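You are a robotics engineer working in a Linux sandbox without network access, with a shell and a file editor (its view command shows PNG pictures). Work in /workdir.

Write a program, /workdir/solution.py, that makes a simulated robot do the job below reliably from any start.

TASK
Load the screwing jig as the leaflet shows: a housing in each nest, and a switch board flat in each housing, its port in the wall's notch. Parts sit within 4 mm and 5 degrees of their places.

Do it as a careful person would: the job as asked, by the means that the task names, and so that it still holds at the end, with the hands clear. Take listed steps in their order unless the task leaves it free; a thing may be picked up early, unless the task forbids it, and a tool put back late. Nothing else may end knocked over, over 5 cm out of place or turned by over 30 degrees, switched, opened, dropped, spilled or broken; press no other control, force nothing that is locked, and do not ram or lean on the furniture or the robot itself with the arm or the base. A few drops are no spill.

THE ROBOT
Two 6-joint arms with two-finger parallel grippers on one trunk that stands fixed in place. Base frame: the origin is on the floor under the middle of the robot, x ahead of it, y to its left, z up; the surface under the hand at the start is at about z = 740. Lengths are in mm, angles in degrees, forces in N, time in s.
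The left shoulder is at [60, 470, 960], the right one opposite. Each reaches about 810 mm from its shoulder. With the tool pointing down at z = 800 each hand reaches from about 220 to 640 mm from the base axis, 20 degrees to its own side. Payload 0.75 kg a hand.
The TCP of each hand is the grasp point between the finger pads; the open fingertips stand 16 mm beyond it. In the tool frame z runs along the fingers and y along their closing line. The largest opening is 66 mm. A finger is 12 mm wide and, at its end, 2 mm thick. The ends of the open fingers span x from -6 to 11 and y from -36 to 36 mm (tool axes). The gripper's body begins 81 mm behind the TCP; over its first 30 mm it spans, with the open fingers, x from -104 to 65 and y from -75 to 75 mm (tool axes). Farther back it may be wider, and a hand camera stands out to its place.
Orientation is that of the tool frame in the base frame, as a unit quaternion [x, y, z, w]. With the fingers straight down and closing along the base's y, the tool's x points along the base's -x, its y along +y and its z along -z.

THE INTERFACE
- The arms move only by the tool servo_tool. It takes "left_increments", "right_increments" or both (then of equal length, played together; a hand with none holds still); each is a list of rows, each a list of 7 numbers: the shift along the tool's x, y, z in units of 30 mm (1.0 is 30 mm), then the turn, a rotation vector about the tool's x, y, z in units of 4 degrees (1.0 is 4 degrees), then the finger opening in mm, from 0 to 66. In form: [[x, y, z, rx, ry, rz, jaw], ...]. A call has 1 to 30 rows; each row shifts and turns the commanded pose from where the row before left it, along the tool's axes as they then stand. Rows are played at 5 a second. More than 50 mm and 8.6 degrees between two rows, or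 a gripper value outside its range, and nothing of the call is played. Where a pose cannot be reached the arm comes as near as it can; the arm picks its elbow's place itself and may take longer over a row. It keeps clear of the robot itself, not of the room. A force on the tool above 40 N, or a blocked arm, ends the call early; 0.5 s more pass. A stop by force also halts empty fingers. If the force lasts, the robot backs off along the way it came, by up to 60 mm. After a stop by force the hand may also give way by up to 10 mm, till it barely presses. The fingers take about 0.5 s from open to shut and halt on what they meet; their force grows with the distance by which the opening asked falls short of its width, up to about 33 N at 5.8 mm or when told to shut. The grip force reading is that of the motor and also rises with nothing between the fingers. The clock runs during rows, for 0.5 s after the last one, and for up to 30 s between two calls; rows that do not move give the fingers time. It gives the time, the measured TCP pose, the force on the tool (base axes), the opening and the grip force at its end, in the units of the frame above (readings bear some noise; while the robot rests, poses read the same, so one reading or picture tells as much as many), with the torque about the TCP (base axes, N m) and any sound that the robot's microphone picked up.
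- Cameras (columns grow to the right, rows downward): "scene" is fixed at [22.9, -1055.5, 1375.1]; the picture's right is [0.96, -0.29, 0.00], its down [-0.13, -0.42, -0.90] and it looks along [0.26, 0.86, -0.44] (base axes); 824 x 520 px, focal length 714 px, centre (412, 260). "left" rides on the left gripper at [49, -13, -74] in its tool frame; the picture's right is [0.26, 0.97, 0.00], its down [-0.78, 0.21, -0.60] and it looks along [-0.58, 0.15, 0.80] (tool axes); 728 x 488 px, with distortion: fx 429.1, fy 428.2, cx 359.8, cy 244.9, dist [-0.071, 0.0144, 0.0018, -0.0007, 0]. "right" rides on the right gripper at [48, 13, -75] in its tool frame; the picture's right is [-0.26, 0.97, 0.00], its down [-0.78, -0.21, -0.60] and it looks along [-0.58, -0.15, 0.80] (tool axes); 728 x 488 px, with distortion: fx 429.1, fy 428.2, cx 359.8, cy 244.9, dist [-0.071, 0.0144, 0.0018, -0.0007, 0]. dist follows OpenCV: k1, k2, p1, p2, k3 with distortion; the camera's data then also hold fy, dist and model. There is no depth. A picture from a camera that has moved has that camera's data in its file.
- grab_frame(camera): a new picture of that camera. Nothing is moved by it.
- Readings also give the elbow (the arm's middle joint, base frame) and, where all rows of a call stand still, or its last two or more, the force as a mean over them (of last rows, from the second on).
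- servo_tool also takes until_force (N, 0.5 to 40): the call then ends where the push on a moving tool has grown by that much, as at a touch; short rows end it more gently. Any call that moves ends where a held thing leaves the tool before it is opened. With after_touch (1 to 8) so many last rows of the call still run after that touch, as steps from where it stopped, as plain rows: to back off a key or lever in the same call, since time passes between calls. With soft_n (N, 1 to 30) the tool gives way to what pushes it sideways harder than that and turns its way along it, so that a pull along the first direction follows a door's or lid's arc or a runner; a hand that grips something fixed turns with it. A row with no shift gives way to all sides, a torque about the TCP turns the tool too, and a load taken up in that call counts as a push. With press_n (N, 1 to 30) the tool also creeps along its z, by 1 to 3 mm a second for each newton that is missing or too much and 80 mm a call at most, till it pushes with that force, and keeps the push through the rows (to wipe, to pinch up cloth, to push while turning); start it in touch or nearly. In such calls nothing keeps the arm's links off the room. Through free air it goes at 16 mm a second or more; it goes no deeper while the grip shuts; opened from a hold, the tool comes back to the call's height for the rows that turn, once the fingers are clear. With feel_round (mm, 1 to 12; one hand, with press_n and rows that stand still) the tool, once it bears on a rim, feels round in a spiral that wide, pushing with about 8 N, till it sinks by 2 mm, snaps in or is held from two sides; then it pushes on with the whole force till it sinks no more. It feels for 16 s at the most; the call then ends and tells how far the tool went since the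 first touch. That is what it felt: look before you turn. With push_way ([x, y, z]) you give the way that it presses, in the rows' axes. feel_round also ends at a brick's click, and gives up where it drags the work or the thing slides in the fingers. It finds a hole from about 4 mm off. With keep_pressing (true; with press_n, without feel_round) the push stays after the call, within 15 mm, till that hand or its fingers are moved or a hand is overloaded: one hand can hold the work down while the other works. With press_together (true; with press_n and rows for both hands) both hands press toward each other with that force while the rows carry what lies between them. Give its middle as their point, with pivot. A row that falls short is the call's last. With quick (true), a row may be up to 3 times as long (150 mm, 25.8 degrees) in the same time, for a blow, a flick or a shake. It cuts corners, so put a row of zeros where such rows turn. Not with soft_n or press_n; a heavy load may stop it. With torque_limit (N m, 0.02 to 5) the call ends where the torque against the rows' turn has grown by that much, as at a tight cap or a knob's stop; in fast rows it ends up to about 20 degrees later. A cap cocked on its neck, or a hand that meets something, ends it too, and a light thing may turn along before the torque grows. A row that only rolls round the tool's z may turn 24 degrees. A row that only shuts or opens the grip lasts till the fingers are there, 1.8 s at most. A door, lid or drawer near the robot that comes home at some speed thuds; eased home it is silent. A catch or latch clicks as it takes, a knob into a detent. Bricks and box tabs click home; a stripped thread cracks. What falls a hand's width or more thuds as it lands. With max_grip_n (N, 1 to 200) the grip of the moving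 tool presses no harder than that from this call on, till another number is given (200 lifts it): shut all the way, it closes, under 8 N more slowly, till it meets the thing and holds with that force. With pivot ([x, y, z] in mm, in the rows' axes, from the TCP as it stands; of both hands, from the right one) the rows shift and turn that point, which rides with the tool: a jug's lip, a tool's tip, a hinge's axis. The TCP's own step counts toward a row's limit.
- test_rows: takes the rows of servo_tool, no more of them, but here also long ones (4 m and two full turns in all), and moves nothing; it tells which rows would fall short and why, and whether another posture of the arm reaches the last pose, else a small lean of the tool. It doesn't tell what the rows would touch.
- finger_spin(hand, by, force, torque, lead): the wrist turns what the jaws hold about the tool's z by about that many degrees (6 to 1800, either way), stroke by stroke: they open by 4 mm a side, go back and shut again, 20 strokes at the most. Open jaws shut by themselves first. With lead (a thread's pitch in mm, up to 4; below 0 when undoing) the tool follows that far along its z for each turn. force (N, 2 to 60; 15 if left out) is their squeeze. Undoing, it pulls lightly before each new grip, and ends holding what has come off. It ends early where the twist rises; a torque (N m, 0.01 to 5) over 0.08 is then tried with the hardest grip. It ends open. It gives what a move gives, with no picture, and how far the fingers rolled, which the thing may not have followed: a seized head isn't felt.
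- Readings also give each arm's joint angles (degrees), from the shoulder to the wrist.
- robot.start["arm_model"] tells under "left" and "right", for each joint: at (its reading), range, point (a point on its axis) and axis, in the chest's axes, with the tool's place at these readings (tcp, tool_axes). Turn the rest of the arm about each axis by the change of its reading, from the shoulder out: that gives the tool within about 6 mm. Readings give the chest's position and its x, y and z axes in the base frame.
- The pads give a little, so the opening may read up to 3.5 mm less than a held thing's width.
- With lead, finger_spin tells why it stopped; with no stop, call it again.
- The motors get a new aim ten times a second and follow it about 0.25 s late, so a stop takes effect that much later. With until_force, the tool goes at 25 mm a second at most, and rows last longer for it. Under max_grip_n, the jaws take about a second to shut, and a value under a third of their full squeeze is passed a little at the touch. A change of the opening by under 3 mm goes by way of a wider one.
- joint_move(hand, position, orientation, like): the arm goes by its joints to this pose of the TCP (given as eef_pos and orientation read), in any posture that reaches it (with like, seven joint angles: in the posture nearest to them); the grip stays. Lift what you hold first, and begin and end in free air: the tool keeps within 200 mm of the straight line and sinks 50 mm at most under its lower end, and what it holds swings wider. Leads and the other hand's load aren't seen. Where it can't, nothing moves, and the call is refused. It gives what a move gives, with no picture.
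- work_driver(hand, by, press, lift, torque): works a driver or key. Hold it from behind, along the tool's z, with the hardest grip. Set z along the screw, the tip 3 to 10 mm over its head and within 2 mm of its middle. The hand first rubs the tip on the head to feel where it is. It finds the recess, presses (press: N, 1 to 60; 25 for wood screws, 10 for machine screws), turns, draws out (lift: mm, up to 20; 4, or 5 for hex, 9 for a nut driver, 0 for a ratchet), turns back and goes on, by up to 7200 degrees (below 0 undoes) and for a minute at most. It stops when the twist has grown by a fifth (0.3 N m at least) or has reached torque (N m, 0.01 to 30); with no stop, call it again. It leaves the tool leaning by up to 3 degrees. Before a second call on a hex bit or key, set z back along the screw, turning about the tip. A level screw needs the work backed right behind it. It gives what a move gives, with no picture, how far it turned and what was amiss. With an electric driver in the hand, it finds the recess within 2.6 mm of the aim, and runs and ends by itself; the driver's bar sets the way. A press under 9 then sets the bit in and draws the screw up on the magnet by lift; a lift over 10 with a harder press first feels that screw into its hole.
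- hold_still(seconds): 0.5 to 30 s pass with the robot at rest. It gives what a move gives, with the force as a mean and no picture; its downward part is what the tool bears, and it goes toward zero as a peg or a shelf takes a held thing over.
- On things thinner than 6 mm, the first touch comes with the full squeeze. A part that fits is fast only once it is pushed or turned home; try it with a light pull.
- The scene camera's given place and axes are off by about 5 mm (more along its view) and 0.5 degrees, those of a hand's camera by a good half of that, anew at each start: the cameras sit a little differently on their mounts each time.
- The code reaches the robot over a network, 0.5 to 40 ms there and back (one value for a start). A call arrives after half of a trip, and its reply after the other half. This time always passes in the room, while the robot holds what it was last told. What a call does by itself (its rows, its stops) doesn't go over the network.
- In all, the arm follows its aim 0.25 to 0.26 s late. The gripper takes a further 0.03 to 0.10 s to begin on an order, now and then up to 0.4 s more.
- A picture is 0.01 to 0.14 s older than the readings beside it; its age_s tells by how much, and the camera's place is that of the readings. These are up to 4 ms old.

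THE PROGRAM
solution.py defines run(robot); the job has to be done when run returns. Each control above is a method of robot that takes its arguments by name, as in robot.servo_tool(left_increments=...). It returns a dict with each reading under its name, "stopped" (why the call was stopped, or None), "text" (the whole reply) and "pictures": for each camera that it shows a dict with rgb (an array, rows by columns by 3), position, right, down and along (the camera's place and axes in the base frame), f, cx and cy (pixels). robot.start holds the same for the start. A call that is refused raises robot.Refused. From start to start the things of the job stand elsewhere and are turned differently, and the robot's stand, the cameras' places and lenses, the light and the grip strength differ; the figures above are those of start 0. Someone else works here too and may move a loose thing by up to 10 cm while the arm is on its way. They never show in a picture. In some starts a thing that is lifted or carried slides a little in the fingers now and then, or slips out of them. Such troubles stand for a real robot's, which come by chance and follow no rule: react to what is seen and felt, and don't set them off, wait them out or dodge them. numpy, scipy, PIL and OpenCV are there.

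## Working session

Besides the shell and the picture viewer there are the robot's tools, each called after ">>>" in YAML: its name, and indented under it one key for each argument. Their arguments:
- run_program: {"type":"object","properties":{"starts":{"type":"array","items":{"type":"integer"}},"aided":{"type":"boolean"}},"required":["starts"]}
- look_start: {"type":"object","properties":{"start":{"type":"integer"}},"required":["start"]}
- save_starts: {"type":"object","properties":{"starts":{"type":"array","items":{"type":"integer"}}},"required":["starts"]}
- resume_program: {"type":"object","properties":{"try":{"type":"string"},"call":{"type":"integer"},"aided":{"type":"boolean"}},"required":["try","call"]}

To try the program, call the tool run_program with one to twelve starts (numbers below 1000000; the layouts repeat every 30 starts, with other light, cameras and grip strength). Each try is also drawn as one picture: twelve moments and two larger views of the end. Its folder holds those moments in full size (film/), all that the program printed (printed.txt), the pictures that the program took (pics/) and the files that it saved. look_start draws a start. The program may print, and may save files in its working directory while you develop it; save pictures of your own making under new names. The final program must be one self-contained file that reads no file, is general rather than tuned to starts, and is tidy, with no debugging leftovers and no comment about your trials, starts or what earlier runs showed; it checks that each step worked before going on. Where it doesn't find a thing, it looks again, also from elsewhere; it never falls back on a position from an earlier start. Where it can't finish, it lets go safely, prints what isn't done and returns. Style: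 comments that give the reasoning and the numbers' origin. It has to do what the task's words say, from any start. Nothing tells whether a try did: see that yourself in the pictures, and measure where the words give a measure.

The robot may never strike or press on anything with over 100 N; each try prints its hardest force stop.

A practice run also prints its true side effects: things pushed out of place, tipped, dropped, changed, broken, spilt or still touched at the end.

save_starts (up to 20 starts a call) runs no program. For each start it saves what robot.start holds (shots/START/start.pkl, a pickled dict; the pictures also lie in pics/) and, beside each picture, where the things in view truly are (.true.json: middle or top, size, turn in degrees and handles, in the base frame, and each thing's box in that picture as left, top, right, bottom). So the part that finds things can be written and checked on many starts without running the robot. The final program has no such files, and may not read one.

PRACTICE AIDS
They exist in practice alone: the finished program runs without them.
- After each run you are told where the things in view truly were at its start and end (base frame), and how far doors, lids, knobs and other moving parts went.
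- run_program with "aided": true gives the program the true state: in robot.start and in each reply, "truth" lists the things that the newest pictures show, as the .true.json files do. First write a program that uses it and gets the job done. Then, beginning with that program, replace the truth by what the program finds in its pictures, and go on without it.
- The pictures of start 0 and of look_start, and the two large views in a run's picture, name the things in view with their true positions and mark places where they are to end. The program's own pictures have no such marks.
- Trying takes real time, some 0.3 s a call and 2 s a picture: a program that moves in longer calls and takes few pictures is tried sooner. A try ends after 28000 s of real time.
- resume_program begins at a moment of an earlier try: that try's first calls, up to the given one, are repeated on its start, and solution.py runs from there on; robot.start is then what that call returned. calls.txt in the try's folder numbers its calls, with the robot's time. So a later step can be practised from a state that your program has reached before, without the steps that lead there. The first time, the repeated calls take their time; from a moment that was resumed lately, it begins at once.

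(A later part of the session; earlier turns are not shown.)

View /tmp/m0.png

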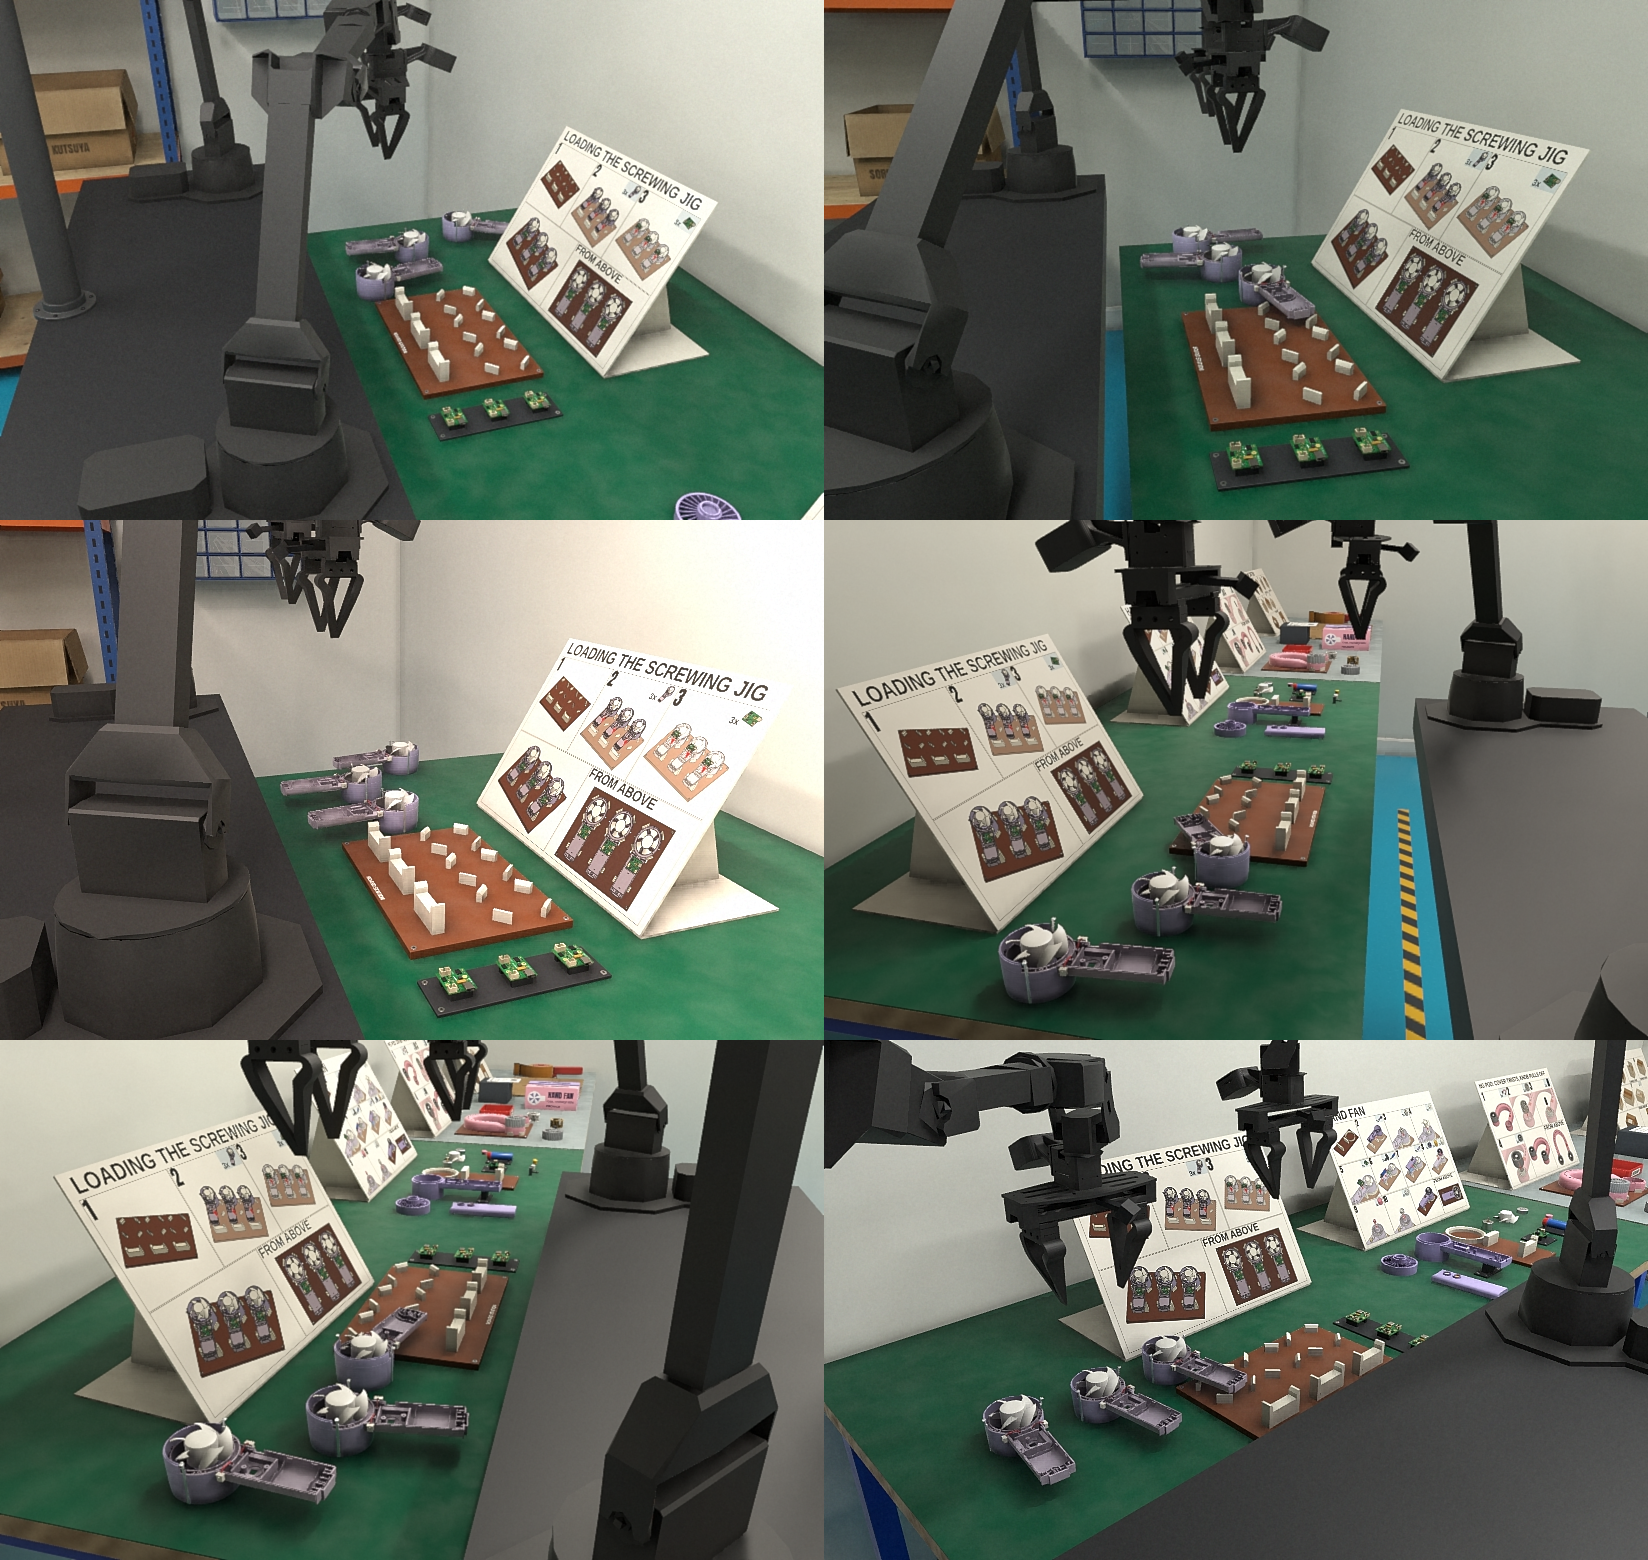

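View /tmp/m1.png

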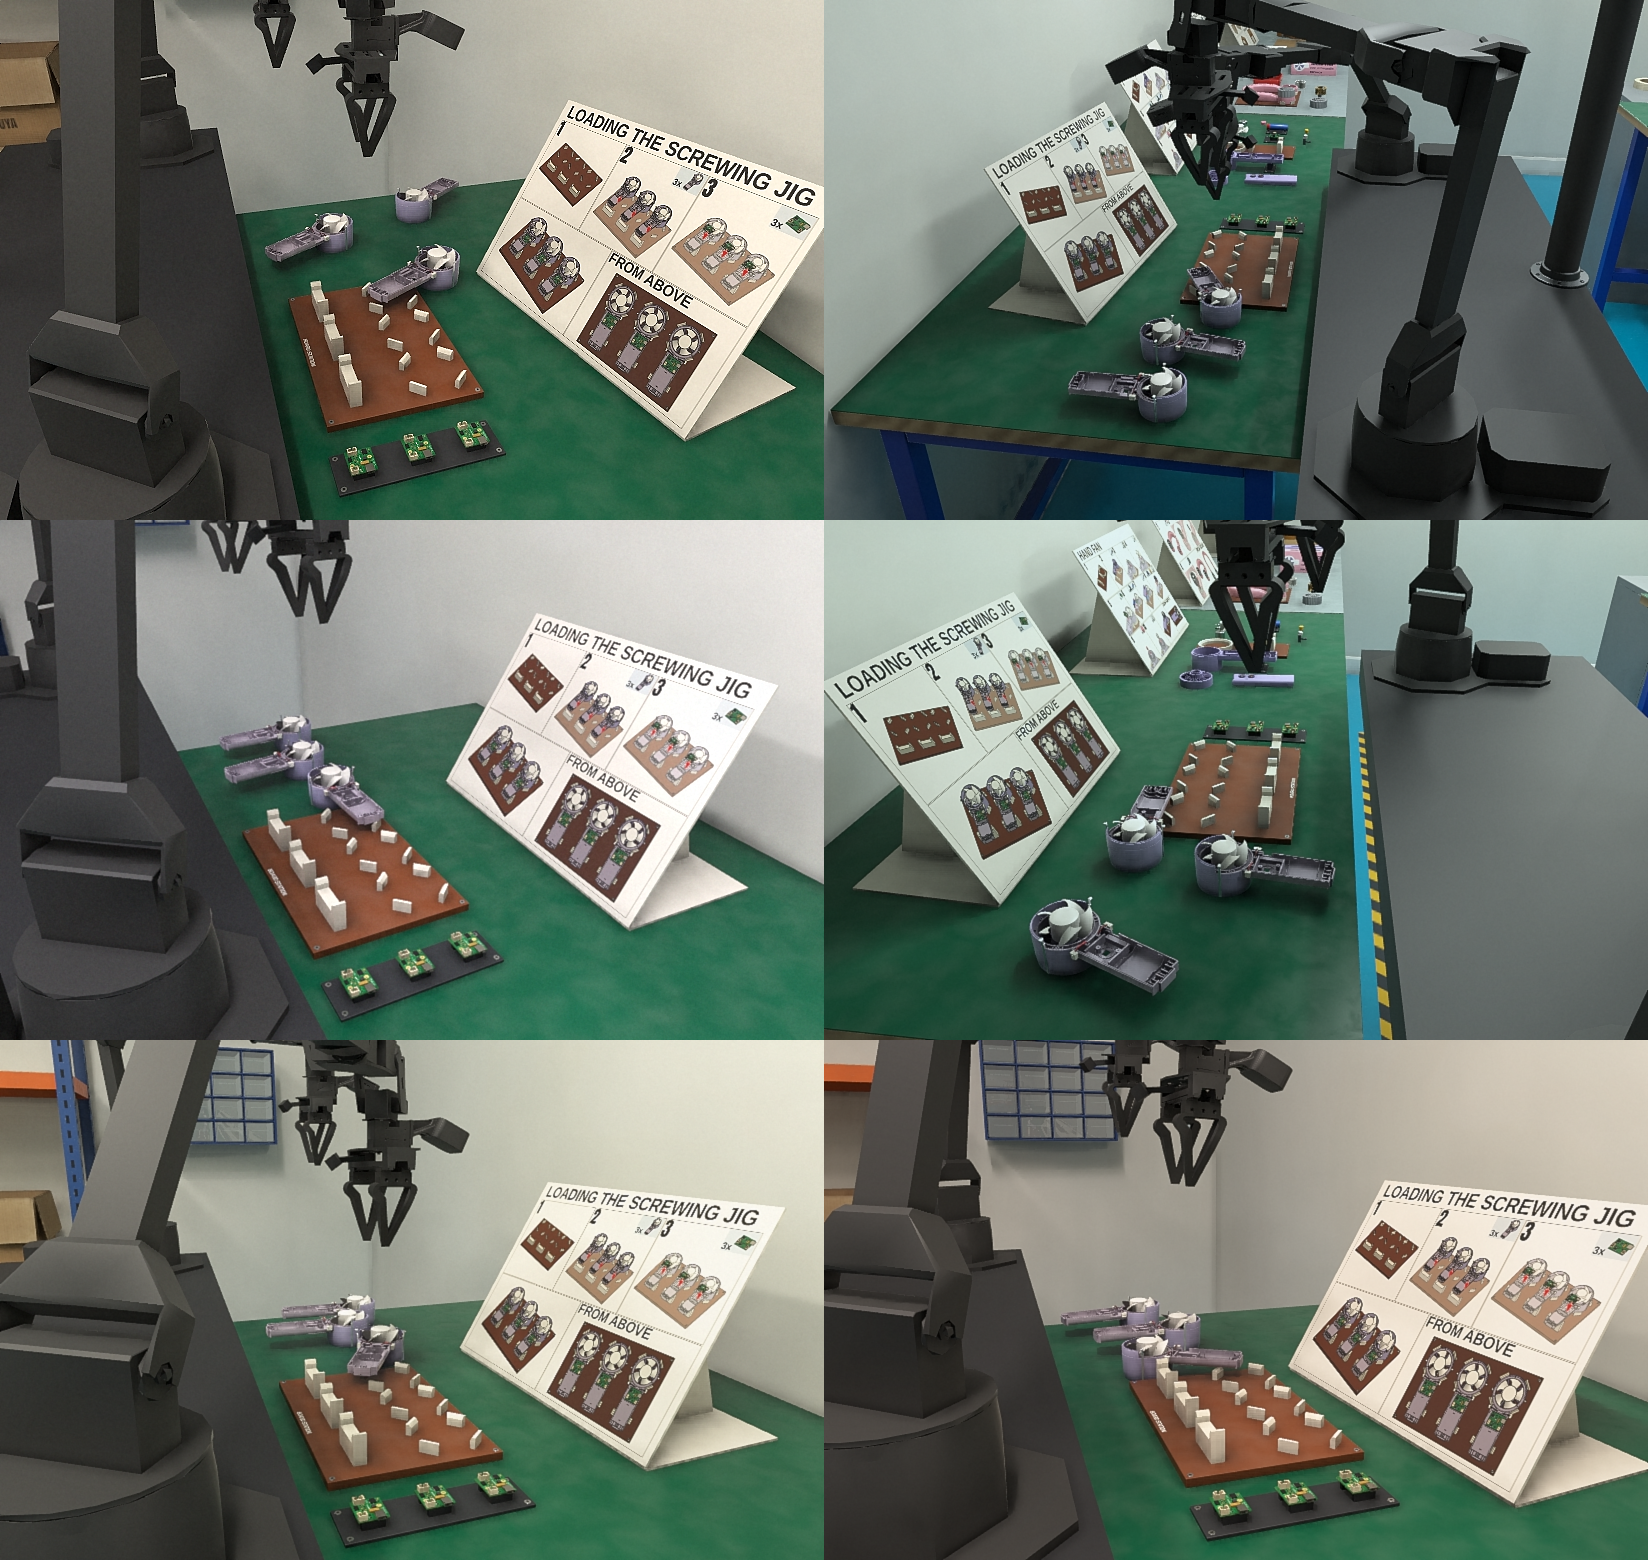

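>>> look_start:
  start: 2

```text
time: 0.0
left_eef_pos: [260.9, 127.2, 1076.9]
left_orientation: [0.002, 1.0, 0.009, -0.005]
left_force: [-0.7, 0.4, 0.4]
left_wrist_torque: [-0.07, -0.01, 0.03]
left_gripper_width: 66.0
left_gripper_force: 0.2
left_joint angles: [59.6, 8.4, 0.0, 76.1, 0.0, 96.7, 59.4]
left_elbow: [112.1, 381.1, 1248.1]
right_eef_pos: [276.7, -82.0, 1048.0]
right_orientation: [-0.002, 1.0, -0.009, -0.005]
right_force: [0.6, 0.0, -0.2]
right_wrist_torque: [-0.02, 0.01, 0.0]
right_gripper_width: 66.0
right_gripper_force: 0.0
right_joint angles: [60.8, 18.0, 0.0, 68.0, 0.1, 95.2, 60.5]
right_elbow: [133.1, -339.8, 1227.0]
chest position: [-0.1, 0.2, 959.9]
chest axes: [[1.0, -0.0002, 0.0], [0.0002, 1.0, 0.0], [0.0, 0.0, 1.0]]
pictures: runs/003_start2/pics/000_scene.png, runs/003_start2/pics/000_right.png, runs/003_start2/pics/000_left.png
```

View /workdir/runs/003_start2/pics/000_right.png

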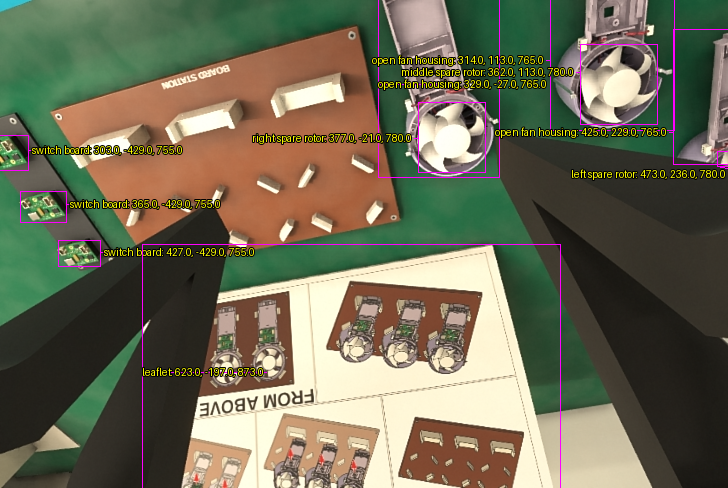

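```bash
cd /workdir; python3 -c "
from PIL import Image
W=Image.new('RGB',(728*2,488*3))
for i,(s,c) in enumerate([(7,'right'),(10,'right'),(14,'right'),(5,'left'),(5,'right'),(26,'right')]):
    W.paste(Image.open(f'/workdir/shots/{s}/pics/000_{c}.png').rotate(180),((i%2)*728,(i//2)*488))
W.save(f'/tmp/m0.png')
"
```

```text
(no output)
```

View /tmp/m0.png

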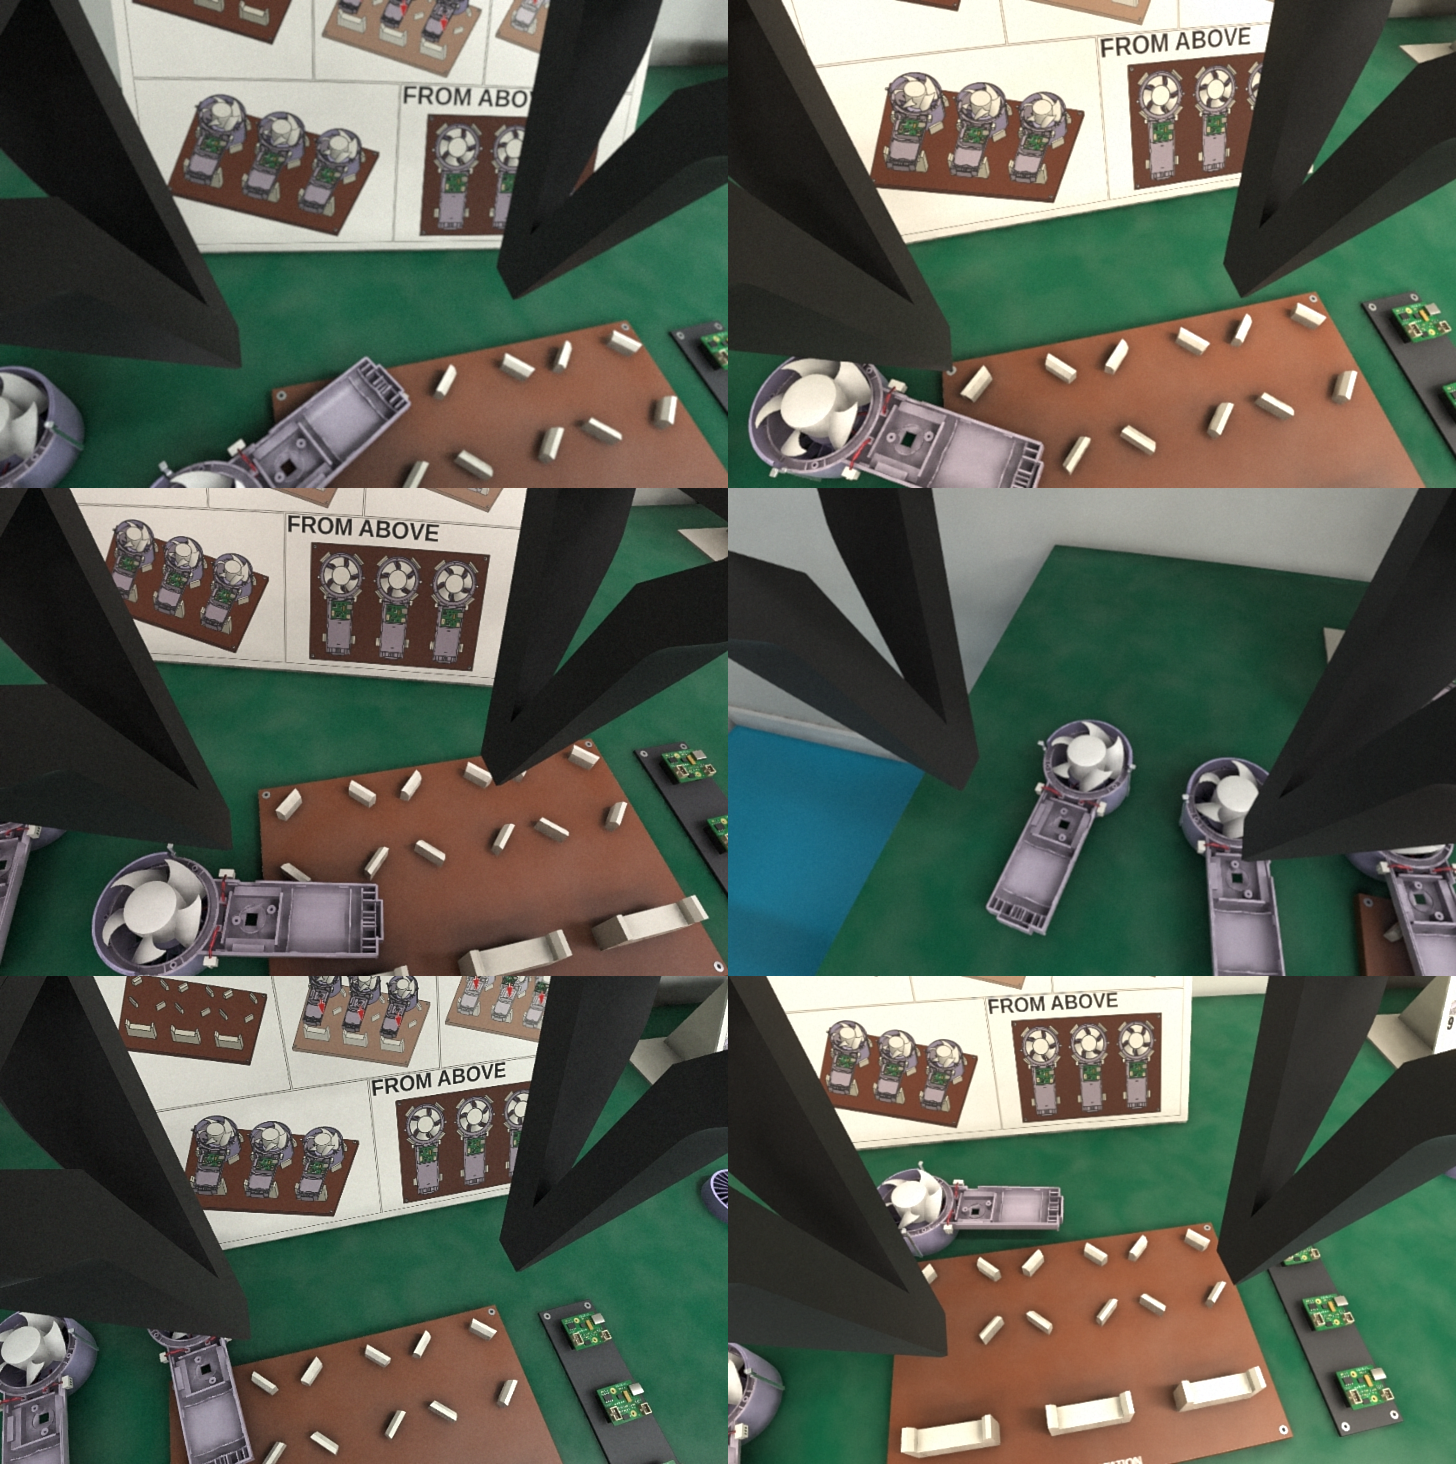

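```bash
mkdir -p /workdir/dev; cd /workdir; cat > dev/explib.py <<'EOF'
import numpy as np, pickle, time
from scipy.spatial.transform import Rotation as Rot
DOWN=np.diag([-1.,1,-1])
def Rz(a): return Rot.from_euler('z',a,degrees=True).as_matrix()
def Ry(a): return Rot.from_euler('y',a,degrees=True).as_matrix()
def Rx(a): return Rot.from_euler('x',a,degrees=True).as_matrix()
LOG=[]
class Arm:
    def __init__(s,robot,side):
        s.robot=robot; s.side=side; s.take(robot.start); s.p=s.mp.copy(); s.R=s.mR.copy(); s.jaw=66
    def take(s,r):
        s.r=r; s.mp=np.array(r[s.side+'_eef_pos']); s.mR=Rot.from_quat(r[s.side+'_orientation']).as_matrix()
    def rows(s,p,R,step=25,astep=6,jaw=None,n=None):
        if jaw is not None: s.jaw=jaw
        p=np.array(p,float)
        rv=Rot.from_matrix(s.R.T@R).as_rotvec(degrees=True)
        if n is None: n=int(max(1,np.ceil(np.linalg.norm(p-s.p)/step),np.ceil(np.linalg.norm(rv)/astep)))
        out=[];Rc=s.R.copy();d=(p-s.p)/n; dR=Rot.from_rotvec(rv/n,degrees=True).as_matrix()
        for i in range(n):
            out.append([*(Rc.T@d/30),*(rv/n/4),s.jaw]); Rc=Rc@dR
        s.p=p; s.R=R
        return [[float(v) for v in r] for r in out]
    def go(s,p,R=None,tag='',hold=0,kw={},**k):
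        rows=s.rows(p,s.R if R is None else R,**k)+[[0,0,0,0,0,0,s.jaw]]*hold
        for i in range(0,len(rows),30):
            t=time.time()
            r=s.robot.servo_tool(**{s.side+'_increments':rows[i:i+30]},**kw)
            s.take(r)
        print(tag,'t',r['time'],'cmd',s.p.round(1),'err',(s.mp-s.p).round(1),Rot.from_matrix(s.mR@s.R.T).as_rotvec(degrees=True).round(2),'F',r[s.side+'_force'],'w',r[s.side+'_gripper_width'],r['stopped'],list(r['pictures']),'%.1f'%(time.time()-t))
        return r
    def snap(s,tag,cam=None):
        r=s.robot.grab_frame(camera=cam or s.side)
        LOG.append(dict(tag=tag,side=s.side,cam=cam or s.side,pic={k:v for k,v in r['pictures'][cam or s.side].items()},r={k:v for k,v in s.r.items() if k!='pictures'},truth=r.get('truth'),cmd=(s.p.copy(),s.R.copy())))
        return r
def dump(): pickle.dump(LOG,open('log.pkl','wb'))
EOF
cat > dev/e1.py <<'EOF'
def run(robot):
    print(robot.start.get('truth'))
    a=Arm(robot,'right')
    r=a.go(a.p,a.R,'zero'); print(r['text']); print(r.keys())
    r=a.go(a.p,a.R,'zero')
    a.go([330,-150,950],DOWN,'jig'); r=a.snap('jig'); print(r['text'], r.keys())
    for i in range(3): a.go(a.p,a.R,'zero')
    a.go([365,-329,900],DOWN,'b'); a.snap('b')
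    a.go([365,-329,830],DOWN,'b'); a.snap('b')
    a.go([365,-329,805],DOWN,'b'); a.snap('b')
    for d in [1,1,1,1,1,1,-1,-1,-1,-1,-1,-1,-1,-1]:
        a.go(a.p+[d,0,0],None,'dx%d'%d)
    for d in [1,1,1,1,1,1,-1,-1,-1,-1,-1,-1,-1,-1]:
        a.go(a.p+[0,d,0],None,'dy%d'%d)
    for d in [1,1,1,1,1,1,-1,-1,-1,-1,-1,-1,-1,-1]:
        a.go(a.p+[0,0,d],None,'dz%d'%d)
    a.go([365,-329,830],Ry(30)@DOWN,'b'); a.snap('b')
    a.go([340,-329,805],Ry(30)@DOWN,'b'); a.snap('b')
    a.go([365,-329,830],Rz(90)@DOWN,'b'); a.snap('b')
    a.go([365,-329,805],Rz(90)@DOWN,'b'); a.snap('b')
    a.go([365,-329,900],DOWN,'b')
    a.go([330,0,900],DOWN,'h'); a.snap('h')
    a.go([350,70,860],Rz(60)@DOWN,'h'); a.snap('h')
    dump()
EOF
cat dev/explib.py dev/e1.py > solution.py
```

```text
(no output)
```

>>> run_program:
  starts: [0]
  aided: true

```text
start 0: the program ran to its end; ended at 58 s after 68 calls; force stops 0; side effects: none; picture: runs/004_start0/film.png
truly, at the start (base frame, mm): open fan housing middle [342.0, 78.0, 765.0], turned 99.0 degrees; switch board middle [303.0, -329.0, 755.0], turned -90.0 degrees; open fan housing middle [354.0, 202.0, 765.0], turned -96.0 degrees; switch board middle [365.0, -329.0, 755.0], turned -90.0 degrees; open fan housing middle [569.0, 238.0, 765.0], turned 55.0 degrees; switch board middle [427.0, -329.0, 755.0], turned -90.0 degrees; right spare rotor middle [294.0, 70.0, 780.0], turned to 0.0 degrees (shut 0.0, open 360.0); middle spare rotor middle [402.0, 197.0, 780.0], turned to -0.0 degrees (shut 0.0, open 360.0); left spare rotor middle [529.0, 266.0, 780.0], turned to -0.0 degrees (shut 0.0, open 360.0); leaflet middle [645.0, -78.0, 873.0], turned -88.0 degrees
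truly, at the end (base frame, mm): open fan housing middle [342.0, 78.0, 765.0], turned 99.0 degrees; switch board middle [303.0, -329.0, 755.0], turned -90.0 degrees; open fan housing middle [354.0, 202.0, 765.0], turned -96.0 degrees; switch board middle [365.0, -329.0, 755.0], turned -90.0 degrees; open fan housing middle [569.0, 238.0, 765.0], turned 55.0 degrees; switch board middle [427.0, -329.0, 755.0], turned -90.0 degrees; right spare rotor middle [294.0, 70.0, 780.0], turned to 0.0 degrees (shut 0.0, open 360.0); middle spare rotor middle [402.0, 197.0, 780.0], turned to -0.0 degrees (shut 0.0, open 360.0); left spare rotor middle [529.0, 266.0, 780.0], turned to -0.0 degrees (shut 0.0, open 360.0); leaflet middle [645.0, -78.0, 873.0], turned -88.0 degrees
truly, parts that move: right spare rotor turns from 0 (shut) to 360 (open) degrees: 0 at the start, 0 to 0 on the way, 0 at the end; middle spare rotor turns from 0 (shut) to 360 (open) degrees: -0 at the start, -0 to -0 on the way, -0 at the end; left spare rotor turns from 0 (shut) to 360 (open) degrees: -0 at the start, -0 to -0 on the way, -0 at the end
0 None [] 0.3
dy-1 t 31.1 cmd [ 363. -331.  805.] err [-0.7  5.  -1.4] [ 0.46  0.23 -0.23] F [5.3, 3.5, -2.3] w 66.0 None [] 0.3
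dz1 t 31.8 cmd [ 363. -331.  806.] err [-0.6  4.3 -2.5] [ 0.46  0.34 -0.23] F [5.1, 3.7, -4.0] w 66.0 None [] 0.3
dz1 t 32.5 cmd [ 363. -331.  807.] err [-1.1  3.8 -3.5] [ 0.34  0.46 -0.23] F [4.8, 2.4, -6.0] w 66.0 None [] 0.5
dz1 t 33.3 cmd [ 363. -331.  808.] err [-1.   3.9 -2.8] [ 0.46  0.34 -0.23] F [6.0, 2.7, -5.0] w 66.0 None [] 0.4
dz1 t 34.0 cmd [ 363. -331.  809.] err [-1.3  3.7 -3.3] [ 0.34  0.46 -0.23] F [4.8, 3.5, -5.1] w 66.0 None [] 0.4
dz1 t 34.8 cmd [ 363. -331.  810.] err [-1.5  3.7 -3.6] [ 0.34  0.46 -0.23] F [6.5, 3.7, -4.8] w 66.0 None [] 0.3
dz1 t 35.5 cmd [ 363. -331.  811.] err [-1.9  3.5 -3.2] [ 0.46  0.57 -0.23] F [4.5, 4.7, -5.9] w 66.0 None [] 0.4
dz-1 t 36.3 cmd [ 363. -331.  810.] err [-1.9  3.5 -2.3] [ 0.46  0.46 -0.23] F [6.1, 4.5, -2.4] w 66.0 None [] 0.4
dz-1 t 37.0 cmd [ 363. -331.  809.] err [-1.1  3.7 -1. ] [ 0.46  0.34 -0.23] F [4.5, 3.7, -1.3] w 66.0 None [] 0.4
dz-1 t 37.8 cmd [ 363. -331.  808.] err [-1.2  3.6  0. ] [ 0.46  0.34 -0.23] F [3.0, 3.2, -1.3] w 66.0 None [] 0.5
dz-1 t 38.5 cmd [ 363. -331.  807.] err [-0.8  3.7  1. ] [ 0.57  0.23 -0.23] F [-0.8, -0.6, 0.2] w 66.0 None [] 0.3
dz-1 t 39.3 cmd [ 363. -331.  806.] err [-0.4  4.2  1.7] [ 0.69  0.   -0.23] F [-0.9, 1.1, 1.0] w 66.0 None [] 0.3
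dz-1 t 40.0 cmd [ 363. -331.  805.] err [0.1 4.4 2.7] [ 0.69 -0.23 -0.23] F [0.5, 2.1, 2.2] w 66.0 None [] 0.4
dz-1 t 40.8 cmd [ 363. -331.  804.] err [0.8 4.5 3.7] [ 0.8  -0.23 -0.23] F [1.6, 2.0, 3.4] w 66.0 None [] 0.4
dz-1 t 41.5 cmd [ 363. -331.  803.] err [0.8 4.5 3.7] [ 0.8  -0.23 -0.23] F [0.0, 1.1, 3.1] w 66.0 None [] 0.4
b t 43.1 cmd [ 365. -329.  830.] err [-1.9  3.3  1. ] [ 0.47 -0.2  -0.01] F [-6.7, -1.4, 1.7] w 66.0 None [] 0.7
b t 44.1 cmd [ 340. -329.  805.] err [2.2 1.6 2.8] [ 0.58 -0.45 -0.51] F [2.2, 0.9, 2.8] w 66.0 None [] 0.4
b t 47.9 cmd [ 365. -329.  830.] err [-2.2  4.3 -2.7] [ 0.24  0.73 -0.32] F [6.0, 3.8, -4.0] w 66.0 None [] 1.5
b t 48.7 cmd [ 365. -329.  805.] err [0.4 5.5 4.9] [ 0.89 -0.24 -0.32] F [0.0, 1.3, 3.8] w 66.0 None [] 0.3
b t 52.3 cmd [ 365. -329.  900.] err [-4.4  0.7 -6.6] [0.34 1.15 0.34] F [0.0, 0.7, -5.5] w 66.0 None [] 1.4
h t 55.7 cmd [330.   0. 900.] err [ 1.4 -0.1  2. ] [ 0.23  0.11 -0.11] F [-7.5, -12.4, -0.8] w 66.0 None [] 1.4
h t 57.9 cmd [350.  70. 860.] err [ -1.  -20.4  12.3] [  0.16  -0.04 -17.18] F [-4.1, -8.2, 0.6] w 66.0 None [] 0.9
```

```bash
cd /workdir/runs/004_start0; ls . pics film; head -c 9000 printed.txt | cut -c1-900; head -5 calls.txt
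```

```text
.:
calls.txt
film
film.png
log.pkl
pics
printed.txt
solution.py

film:
00_0s.png
01_5s.png
02_11s.png
03_16s.png
04_21s.png
05_27s.png
06_32s.png
07_37s.png
08_43s.png
09_49s.png
10_56s.png
11_58s.png

pics:
000_left.json
000_left.png
000_right.json
000_right.png
000_scene.json
000_scene.png
004_right.json
004_right.png
010_right.json
010_right.png
012_right.json
012_right.png
014_right.json
014_right.png
065_right.json
065_right.png
067_right.json
067_right.png
069_right.json
069_right.png
072_right.json
072_right.png
076_right.json
076_right.png
078_right.json
078_right.png
[{'name': 'open fan housing', 'centre': [342.0, 78.0, 765.0], 'size': [78.0, 167.0, 50.0], 'yaw': 99.0, 'tilt': 0, 'foot_top_z': [740.0, 790.0]}, {'name': 'switch board', 'centre': [303.0, -329.0, 755.0], 'size': [35.0, 28.0, 9.0], 'yaw': -90.0, 'tilt': 0, 'foot_top_z': [751.0, 760.0]}, {'name': 'open fan housing', 'centre': [354.0, 202.0, 765.0], 'size': [78.0, 167.0, 50.0], 'yaw': -96.0, 'tilt': 0, 'foot_top_z': [740.0, 790.0]}, {'name': 'switch board', 'centre': [365.0, -329.0, 755.0], 'size': [35.0, 28.0, 9.0], 'yaw': -90.0, 'tilt': 0, 'foot_top_z': [751.0, 760.0]}, {'name': 'open fan housing', 'centre': [569.0, 238.0, 765.0], 'size': [78.0, 167.0, 50.0], 'yaw': 55.0, 'tilt': 0, 'foot_top_z': [740.0, 790.0]}, {'name': 'switch board', 'centre': [427.0, -329.0, 755.0], 'size': [35.0, 28.0, 9.0], 'yaw': -90.0, 'tilt': 0, 'foot_top_z': [751.0, 760.0]}, {'name': 'right spare rotor', 'cent
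zero t 0.8 cmd [ 282.3  -56.7 1061.5] err [ 0.4  0.3 -0.1] [ 0.   -0.11  0.  ] F [3.5, 4.5, 2.6] w 66.0 None [] 0.4
time: 0.8
left_eef_pos: [369.4, 337.5, 1075.4]
left_orientation: [0.001, 1.0, 0.004, -0.01]
left_force: [-2.8, 1.7, -1.1]
left_mean force: [-1.49, 0.77, -1.32]
left_wrist_torque: [-0.06, -0.1, 0.0]
left_gripper_width: 66.0
left_gripper_force: 0.0
left_joint angles: [23.2, -3.5, 0.0, 91.2, 0.0, 93.5, 23.1]
left_elbow: [98.1, 454.0, 1263.0]
right_eef_pos: [282.7, -56.4, 1061.4]
right_orientation: [-0.004, 1.0, -0.009, -0.004]
right_force: [3.5, 4.5, 2.6]
right_mean force: [2.44, 3.63, 2.4]
right_wrist_torque: [-0.01, 0.15, 0.02]
right_gripper_width: 66.0
right_gripper_force: 0.2
right_joint angles: [61.7, 24.4, 0.0, 55.5, 0.0, 101.2, 61.3]
right_elbow: [144.1, -312.9, 1209.0]
right joints allow a turn about the tool's z of: [110.0, -230.0]
chest position: [-0.0, 0.0, 960.0]
chest axes: [[1.0, 0.0, 0.0], [0.0, 1.0, 0.0], [0.0, 0.0, 1.0]]
dict_keys(['stopped', 'text', 'time', 'left_eef_pos', 'left_orientation', 'left_force', 'left_mean force', 'left_wrist_torque', 'left_gripper_width', 'left_gripper_force', 'left_joint angles', 'left_elbow', 'right_eef_pos', 'right_orientation', 'right_force', 'right_mean force', 'right_wrist_torque', 'right_gripper_width', 'right_gripper_force', 'right_joint angles', 'right_elbow', "right joints allow a turn about the tool's z of", 'chest position', 'chest axes', 'truth', 'pictures'])
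zero t 1.6 cmd [ 282.3  -56.7 1061.5] err [ 0.3  0.3 -0.1] [ 0.   -0.11  0.  ] F [2.5, 4.1, 2.0] w 66.0 None [] 0.3
jig t 3.5 cmd [ 330. -150.  950.] err [-0.5  0.7 -3.2] [-0.34  0.57  0.  ] F [7.0, 9.2, -0.7] w 66.0 None [] 0.9
taken dict_keys(['stopped', 'text', 'taken', 'truth', 'pictures'])
zero t 4.3 cmd [ 330. -150.  950.] err [-0.8  0.3 -4.4] [-0.34  0.57  0.  ] F [6.7, 8.4, -0.3] w 66.0 None [] 0.3
zero t 5.1 cmd [ 330. -150.  950.] err [-0.8  0.2 -4.4] [-0.34  0.57  0.  ] F [6.2, 8.3, 0.1] w 66.0 None [] 0.3
zero t 5.8 cmd [ 330. -150.  950.] err [-0.9  0.1 -4.3] [-0.34  0.57  0.  ] F [7.2, 8.3, 0.0] w 66.0 None [] 0.6
b t 8.0 cmd [ 365. -329.  900.] err [-0.6  1.7 -2.6] [ 0.34  0.57 -0.46] F [8.0, 3.8, -1.5] w 66.0 None [] 1.1
b t 9.2 cmd [ 365. -329.  830.] err [2.1 3.  4.7] [ 0.8  -0.34 -0.46] F [0.7, 0.3, 3.9] w 66.0 None [] 0.5
b t 10.0 cmd [ 365. -329.  805.] err [2.7 3.2 3.7] [ 0.8  -0.34 -0.46] F [1.1, 0.4, 3.0] w 66.0 None [] 0.3
dx1 t 10.8 cmd [ 366. -329.  805.] err [1.7 3.4 3.4] [ 0.8  -0.34 -0.46] F [-1.0, 0.3, 3.8] w 66.0 None [] 0.4
dx1 t 11.5 cmd [ 367. -329.  805.] err [-0.1  3.1  2.3] [ 0.69 -0.11 -0.34] F [-4.8, -1.5, 2.5] w 66.0 None [] 0.5
dx1 t 12.3 cmd [ 368. -329.  805.] err [-1.3  3.   2.2] [ 0.57  0.   -0.34] F [-4.8, -1.4, 2.1] w 66.0 None [] 0.3
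dx1 t 13.0 cmd [ 369. -329.  805.] err [-2.2  3.1  1.9] [ 0.57  0.11 -0.34] F [-6.8, -1.7, 1.9] w 66.0 None [] 0.3
dx1 t 13.8 cmd [ 370. -329.  805.] err [-3.   3.1  1.9] [ 0.57  0.11 -0.34] F [-6.3, -1.7, 1.5] w 66.0 None [] 0.4
dx1 t 14.5 cmd [ 371. -329.  805.] err [-3.3  3.3  1.5] [ 0.57  0.11 -0.23] F [-6.7, -1.1, 1.3] w 66.0 None [] 0.3
dx-1 t 15.3 cmd [ 370. -329.  805.] err [-2.2  3.3  1.5] [ 0.57  0.11 -0.23] F [-2.2, -0.3, 2.0] w 66.0 None [] 0.5
dx-1 t 16.0 cmd [ 369. -329.  805.] err [-1.1  3.3  1.5] [ 0.57  0.   -0.23] F [-1.1, 0.1, 1.9] w 66.0 None [] 0.4
dx-1 t 16.8 cmd [ 368. -329.  805.] err [0.2 3.4 1.4] [ 0.69 -0.11 -0.23] F [3.5, 2.1, 0.9] w 66.0 None [] 0.7
dx-1 t 17.5 cmd [ 367. -329.  805.] err [-0.1  2.8  0.5] [ 0.57  0.11 -0.23] F [3.3, 1.4, 0.5] w 66.0 None [] 0.4
dx-1 t 18.3 cmd [ 366. -329.  805.] err [0.7 2.7 0.4] [ 0.57  0.11 -0.23] F [4.4, 2.5, -0.3] w 66.0 None [] 0.3
dx-1 t 19.0 cmd [ 365. -329.  805.] err [ 0.4  2.2 -0.5] [ 0.46  0.23 -0.23] F [5.2, 1.9, -1.2] w 66.0 None [] 0.3
dx-1 t 19.8 cmd [ 364. -329.  805.] err [ 0.4  1.7 -0.9] [ 0.46  0.34 -0.23] F [5.5, 1.1, -2.3] w 66.0 None [] 0.3
dx-1 t 20.5 cmd [ 363. -329.  805.] err [ 0.2  1.2 -1.5] [ 0.34  0.46 -0.23] F [6.5, 2.5, -3.1] w 66.0 None [] 0.4
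dy1 t 21.3 cmd [ 363. -328.  805.] err [ 0.1  0.6 -1.5] [ 0.34  0.34 -0.11] F [5.2, 0.3, -1.7] w 66.0 None [] 0.4
dy1 t 22.1 cmd [ 363. -327.  805.] err [-1.   0.8 -1.7] [0.34 0.46 0.  ] F [2.2, -0.2, -3.2] w 66.0 None [] 0.6
dy1 t 22.8 cmd [ 363. -326.  805.] err [-1.2  0.3 -1.6] [0.34 0.46 0.  ] F [1.1, -0.5, -1.2] w 66.0 None [] 0.4
dy1 t 23.5 cmd [ 363. -325.  805.] err [-1.8  0.6 -1.7] [0.34 0.46 0.  ] F [-0.8, -2.5, -1.7] w 66.0 None [] 0.3
dy1 t 24.3 cmd [ 363. -324.  805.] err [-2.2  1.2 -1.4] [0.34 0.34 0.  ] F [-2.2, -1.6, -0.6] w 66.0 None [] 0.3
dy1 t 25.0 cmd [ 363. -323.  805.] err [-2.4  1.1 -1.2] [ 0.34  0.34 -0.11] F [-3.5, -2.8, -0.1] w 66.0 None [] 0.4
dy-1 t 25.8 cmd [ 363. -324.  805.] err [-2.9  2.2 -1.1] [0.34 0.57 0.  ] F [-2.7, -1.4, -2.2] w 66.0 None [] 0.3
dy-1 t 26.6 cmd [ 363. -325.  805.] err [-2.6  3.3 -1. ] [0.34 0.46 0.  ] F [1.0, 0.3, -1.0] w 66.0 None [] 0.5
dy-1 t 27.3 cmd [ 363. -326.  805.] err [-2.5  4.3 -1. ] [ 0.34  0.46 -0.11] F [2.2, 2.0, -2.1] w 66.0 None [] 0.6
dy-1 t 28.1 cmd [ 363. -327.  805.] err [-2.1  4.3 -1.2] [ 0.46  0.46 -0.23] F [1.0, 2.4, -1.7] w 66.0 None [] 0.4
dy-1 t 28.8 cmd [ 363. -328.  805.] err [-1.9  5.  -1.1] [ 0.46  0.46 -0.23] F [3.9, 3.2, -2.2] w 66.0 None [] 0.4
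dy-1 t 29.6 cmd [ 363. -329.  805.] err [-0.7  5.3 -1.2] [ 0.46  0.23 -0.23] F [4.6, 2.8, -1.0] w 66.0 None [] 0.5
dy-1 t 30.3 cmd [ 363. -330.  805.] err [-0.5  5.8 -1.2] [ 0.46  0.23 -0.23] F [4.7, 3.9, -1.9] w 66.0 None [] 0.3
dy-1 t 31.1 cmd [ 363. -331.  805.] err [-0.7  5.  -1.4] [ 0.46  0.23 -0.23] F [5.3, 3.5, -2.3] w 66.0 None [] 0.3
dz1 t 31.8 cmd [ 363. -331.  806.] err [-0.6  4.3 -2.5] [ 0.46  0.34 -0.23] F [5.1, 3.7, -4.0] w 66.0 None [] 0.3
dz1 t 32.5 cmd [ 363. -331.  807.] err [-1.1  3.8 -3.5] [ 0.34  0.46 -0.23] F [4.8, 2.4, -6.0] w 66.0 None [] 0.5
dz1 t 33.3 cmd [ 363. -331.  808.] err [-1.   3.9 -2.8] [ 0.46  0.34 -0.23] F [6.0, 2.7, -5.0] w 66.0 None [] 0.4
dz1 t 34.0 cmd [ 363. -331.  809.] err [-1.3  3.7 -3.3] [ 0.34  0.46 -0.23] F [4.8, 3.5, -5.1] w 66.0 None [] 0.4
dz1 t 34.8 cmd [ 363. -331.  810.] err [-1.5  3.7 -3.6] [ 0.34  0.46 -0.23] F [6.5, 3.7, -4.8] w 66.0 None [] 0.3
dz1 t 35.5 cmd [ 363. -331.  811.] err [-1.9  3.5 -3.2] [ 0.46  0.57 -0.23] F [4.5, 4.7, -5.9] w 66.0 None [] 0.4
dz-1 t 36.3 cmd [ 363. -331.  810.] err [-1.9  3.5 -2.3] [ 0.46  0.46 -0.23] F [6.1, 4.5, -2.4] w 66.0 None [] 0.4
dz-1 t 37.0 cmd [ 363. -331.  809.] err [-1.1  3.7 -1. ] [ 0.46  0.34 -0.23] F [4.5, 3.7, -1.3] w 66.0 None [] 0.4
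dz-1 t 37.8 cmd [ 363. -331.  808.] err [-1.2  3.6  0. ] [ 0.46  0.34 -0.23] F [3.0, 3.2, -1.3] w 66.0 None [] 0.5
dz-1 t 38.5 cmd [ 363. -331.  807.] err [-0.8  3.7  1. ] [ 0.57  0.23 -0.23] F [-0.8, -0.6, 0.2] w 66.0 None [] 0.3
dz-1 t 39.3 cmd [ 363. -331.  806.] err [-0.4  4.2  1.7] [ 0.69  0.   -0.23] F [-0.9, 1.1, 1.0] w 66.0 None [] 0.3
dz-1 t 40.0 cmd [ 363. -331.  805.] err [0.1 4.4 2.7] [ 0.69 -0.23 -0.23] F [0.5, 2.1, 2.2] w 66.0 None [] 0.4
dz-1 t 40.8 cmd [ 363. -331.  804.] err [0.8 4.5 3.7] [ 0.8  -0.23 -0.23] F [1.6, 2.0, 3.4] w 66.0 None [] 0.4
dz-1 t 41.5 cmd [ 363. -331.  803.] err [0.8 4.5 3.7] [ 0.8  -0.23 -0.23] F [0.0, 1.1, 3.1] w 66.0 None [] 0.4
b t 43.1 cmd [ 365. -329.  830.] err [-1.9  3.3  1. ] [ 0.47 -0.2  -0.01] F [-6.7, -1.4, 1.7] w 66.0 None [] 0.7
b t 44.1 cmd [ 340. -329.  805.] err [2.2 1.6 2.8] [ 0.58 -0.45 -0.51] F [2.2, 0.9, 2.8] w 66.0 None [] 0.4
b t 47.9 cmd [ 365. -329.  830.] err
1 0.8 s servo_tool
2 1.6 s servo_tool
3 3.5 s servo_tool
4 3.5 s grab_frame
5 4.3 s servo_tool
```

```bash
cd /workdir; cat > dev/mont.py <<'EOF'
import sys
from PIL import Image
# mont.py out ncol files... (hand pictures are turned upright)
out,nc=sys.argv[1],int(sys.argv[2]); fs=sys.argv[3:]
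ims=[Image.open(f).convert('RGB') for f in fs]
ims=[i.rotate(180) if i.size==(728,488) else i for i in ims]
w=max(i.size[0] for i in ims);h=max(i.size[1] for i in ims)
W=Image.new('RGB',(w*nc,h*((len(ims)+nc-1)//nc)))
for i,im in enumerate(ims): W.paste(im,((i%nc)*w,(i//nc)*h))
W.save(out)
EOF
cd runs/004_start0/pics; python3 /workdir/dev/mont.py /tmp/m0.png 2 004_right.png 014_right.png 067_right.png 072_right.png 076_right.png 078_right.png
```

```text
(no output)
```

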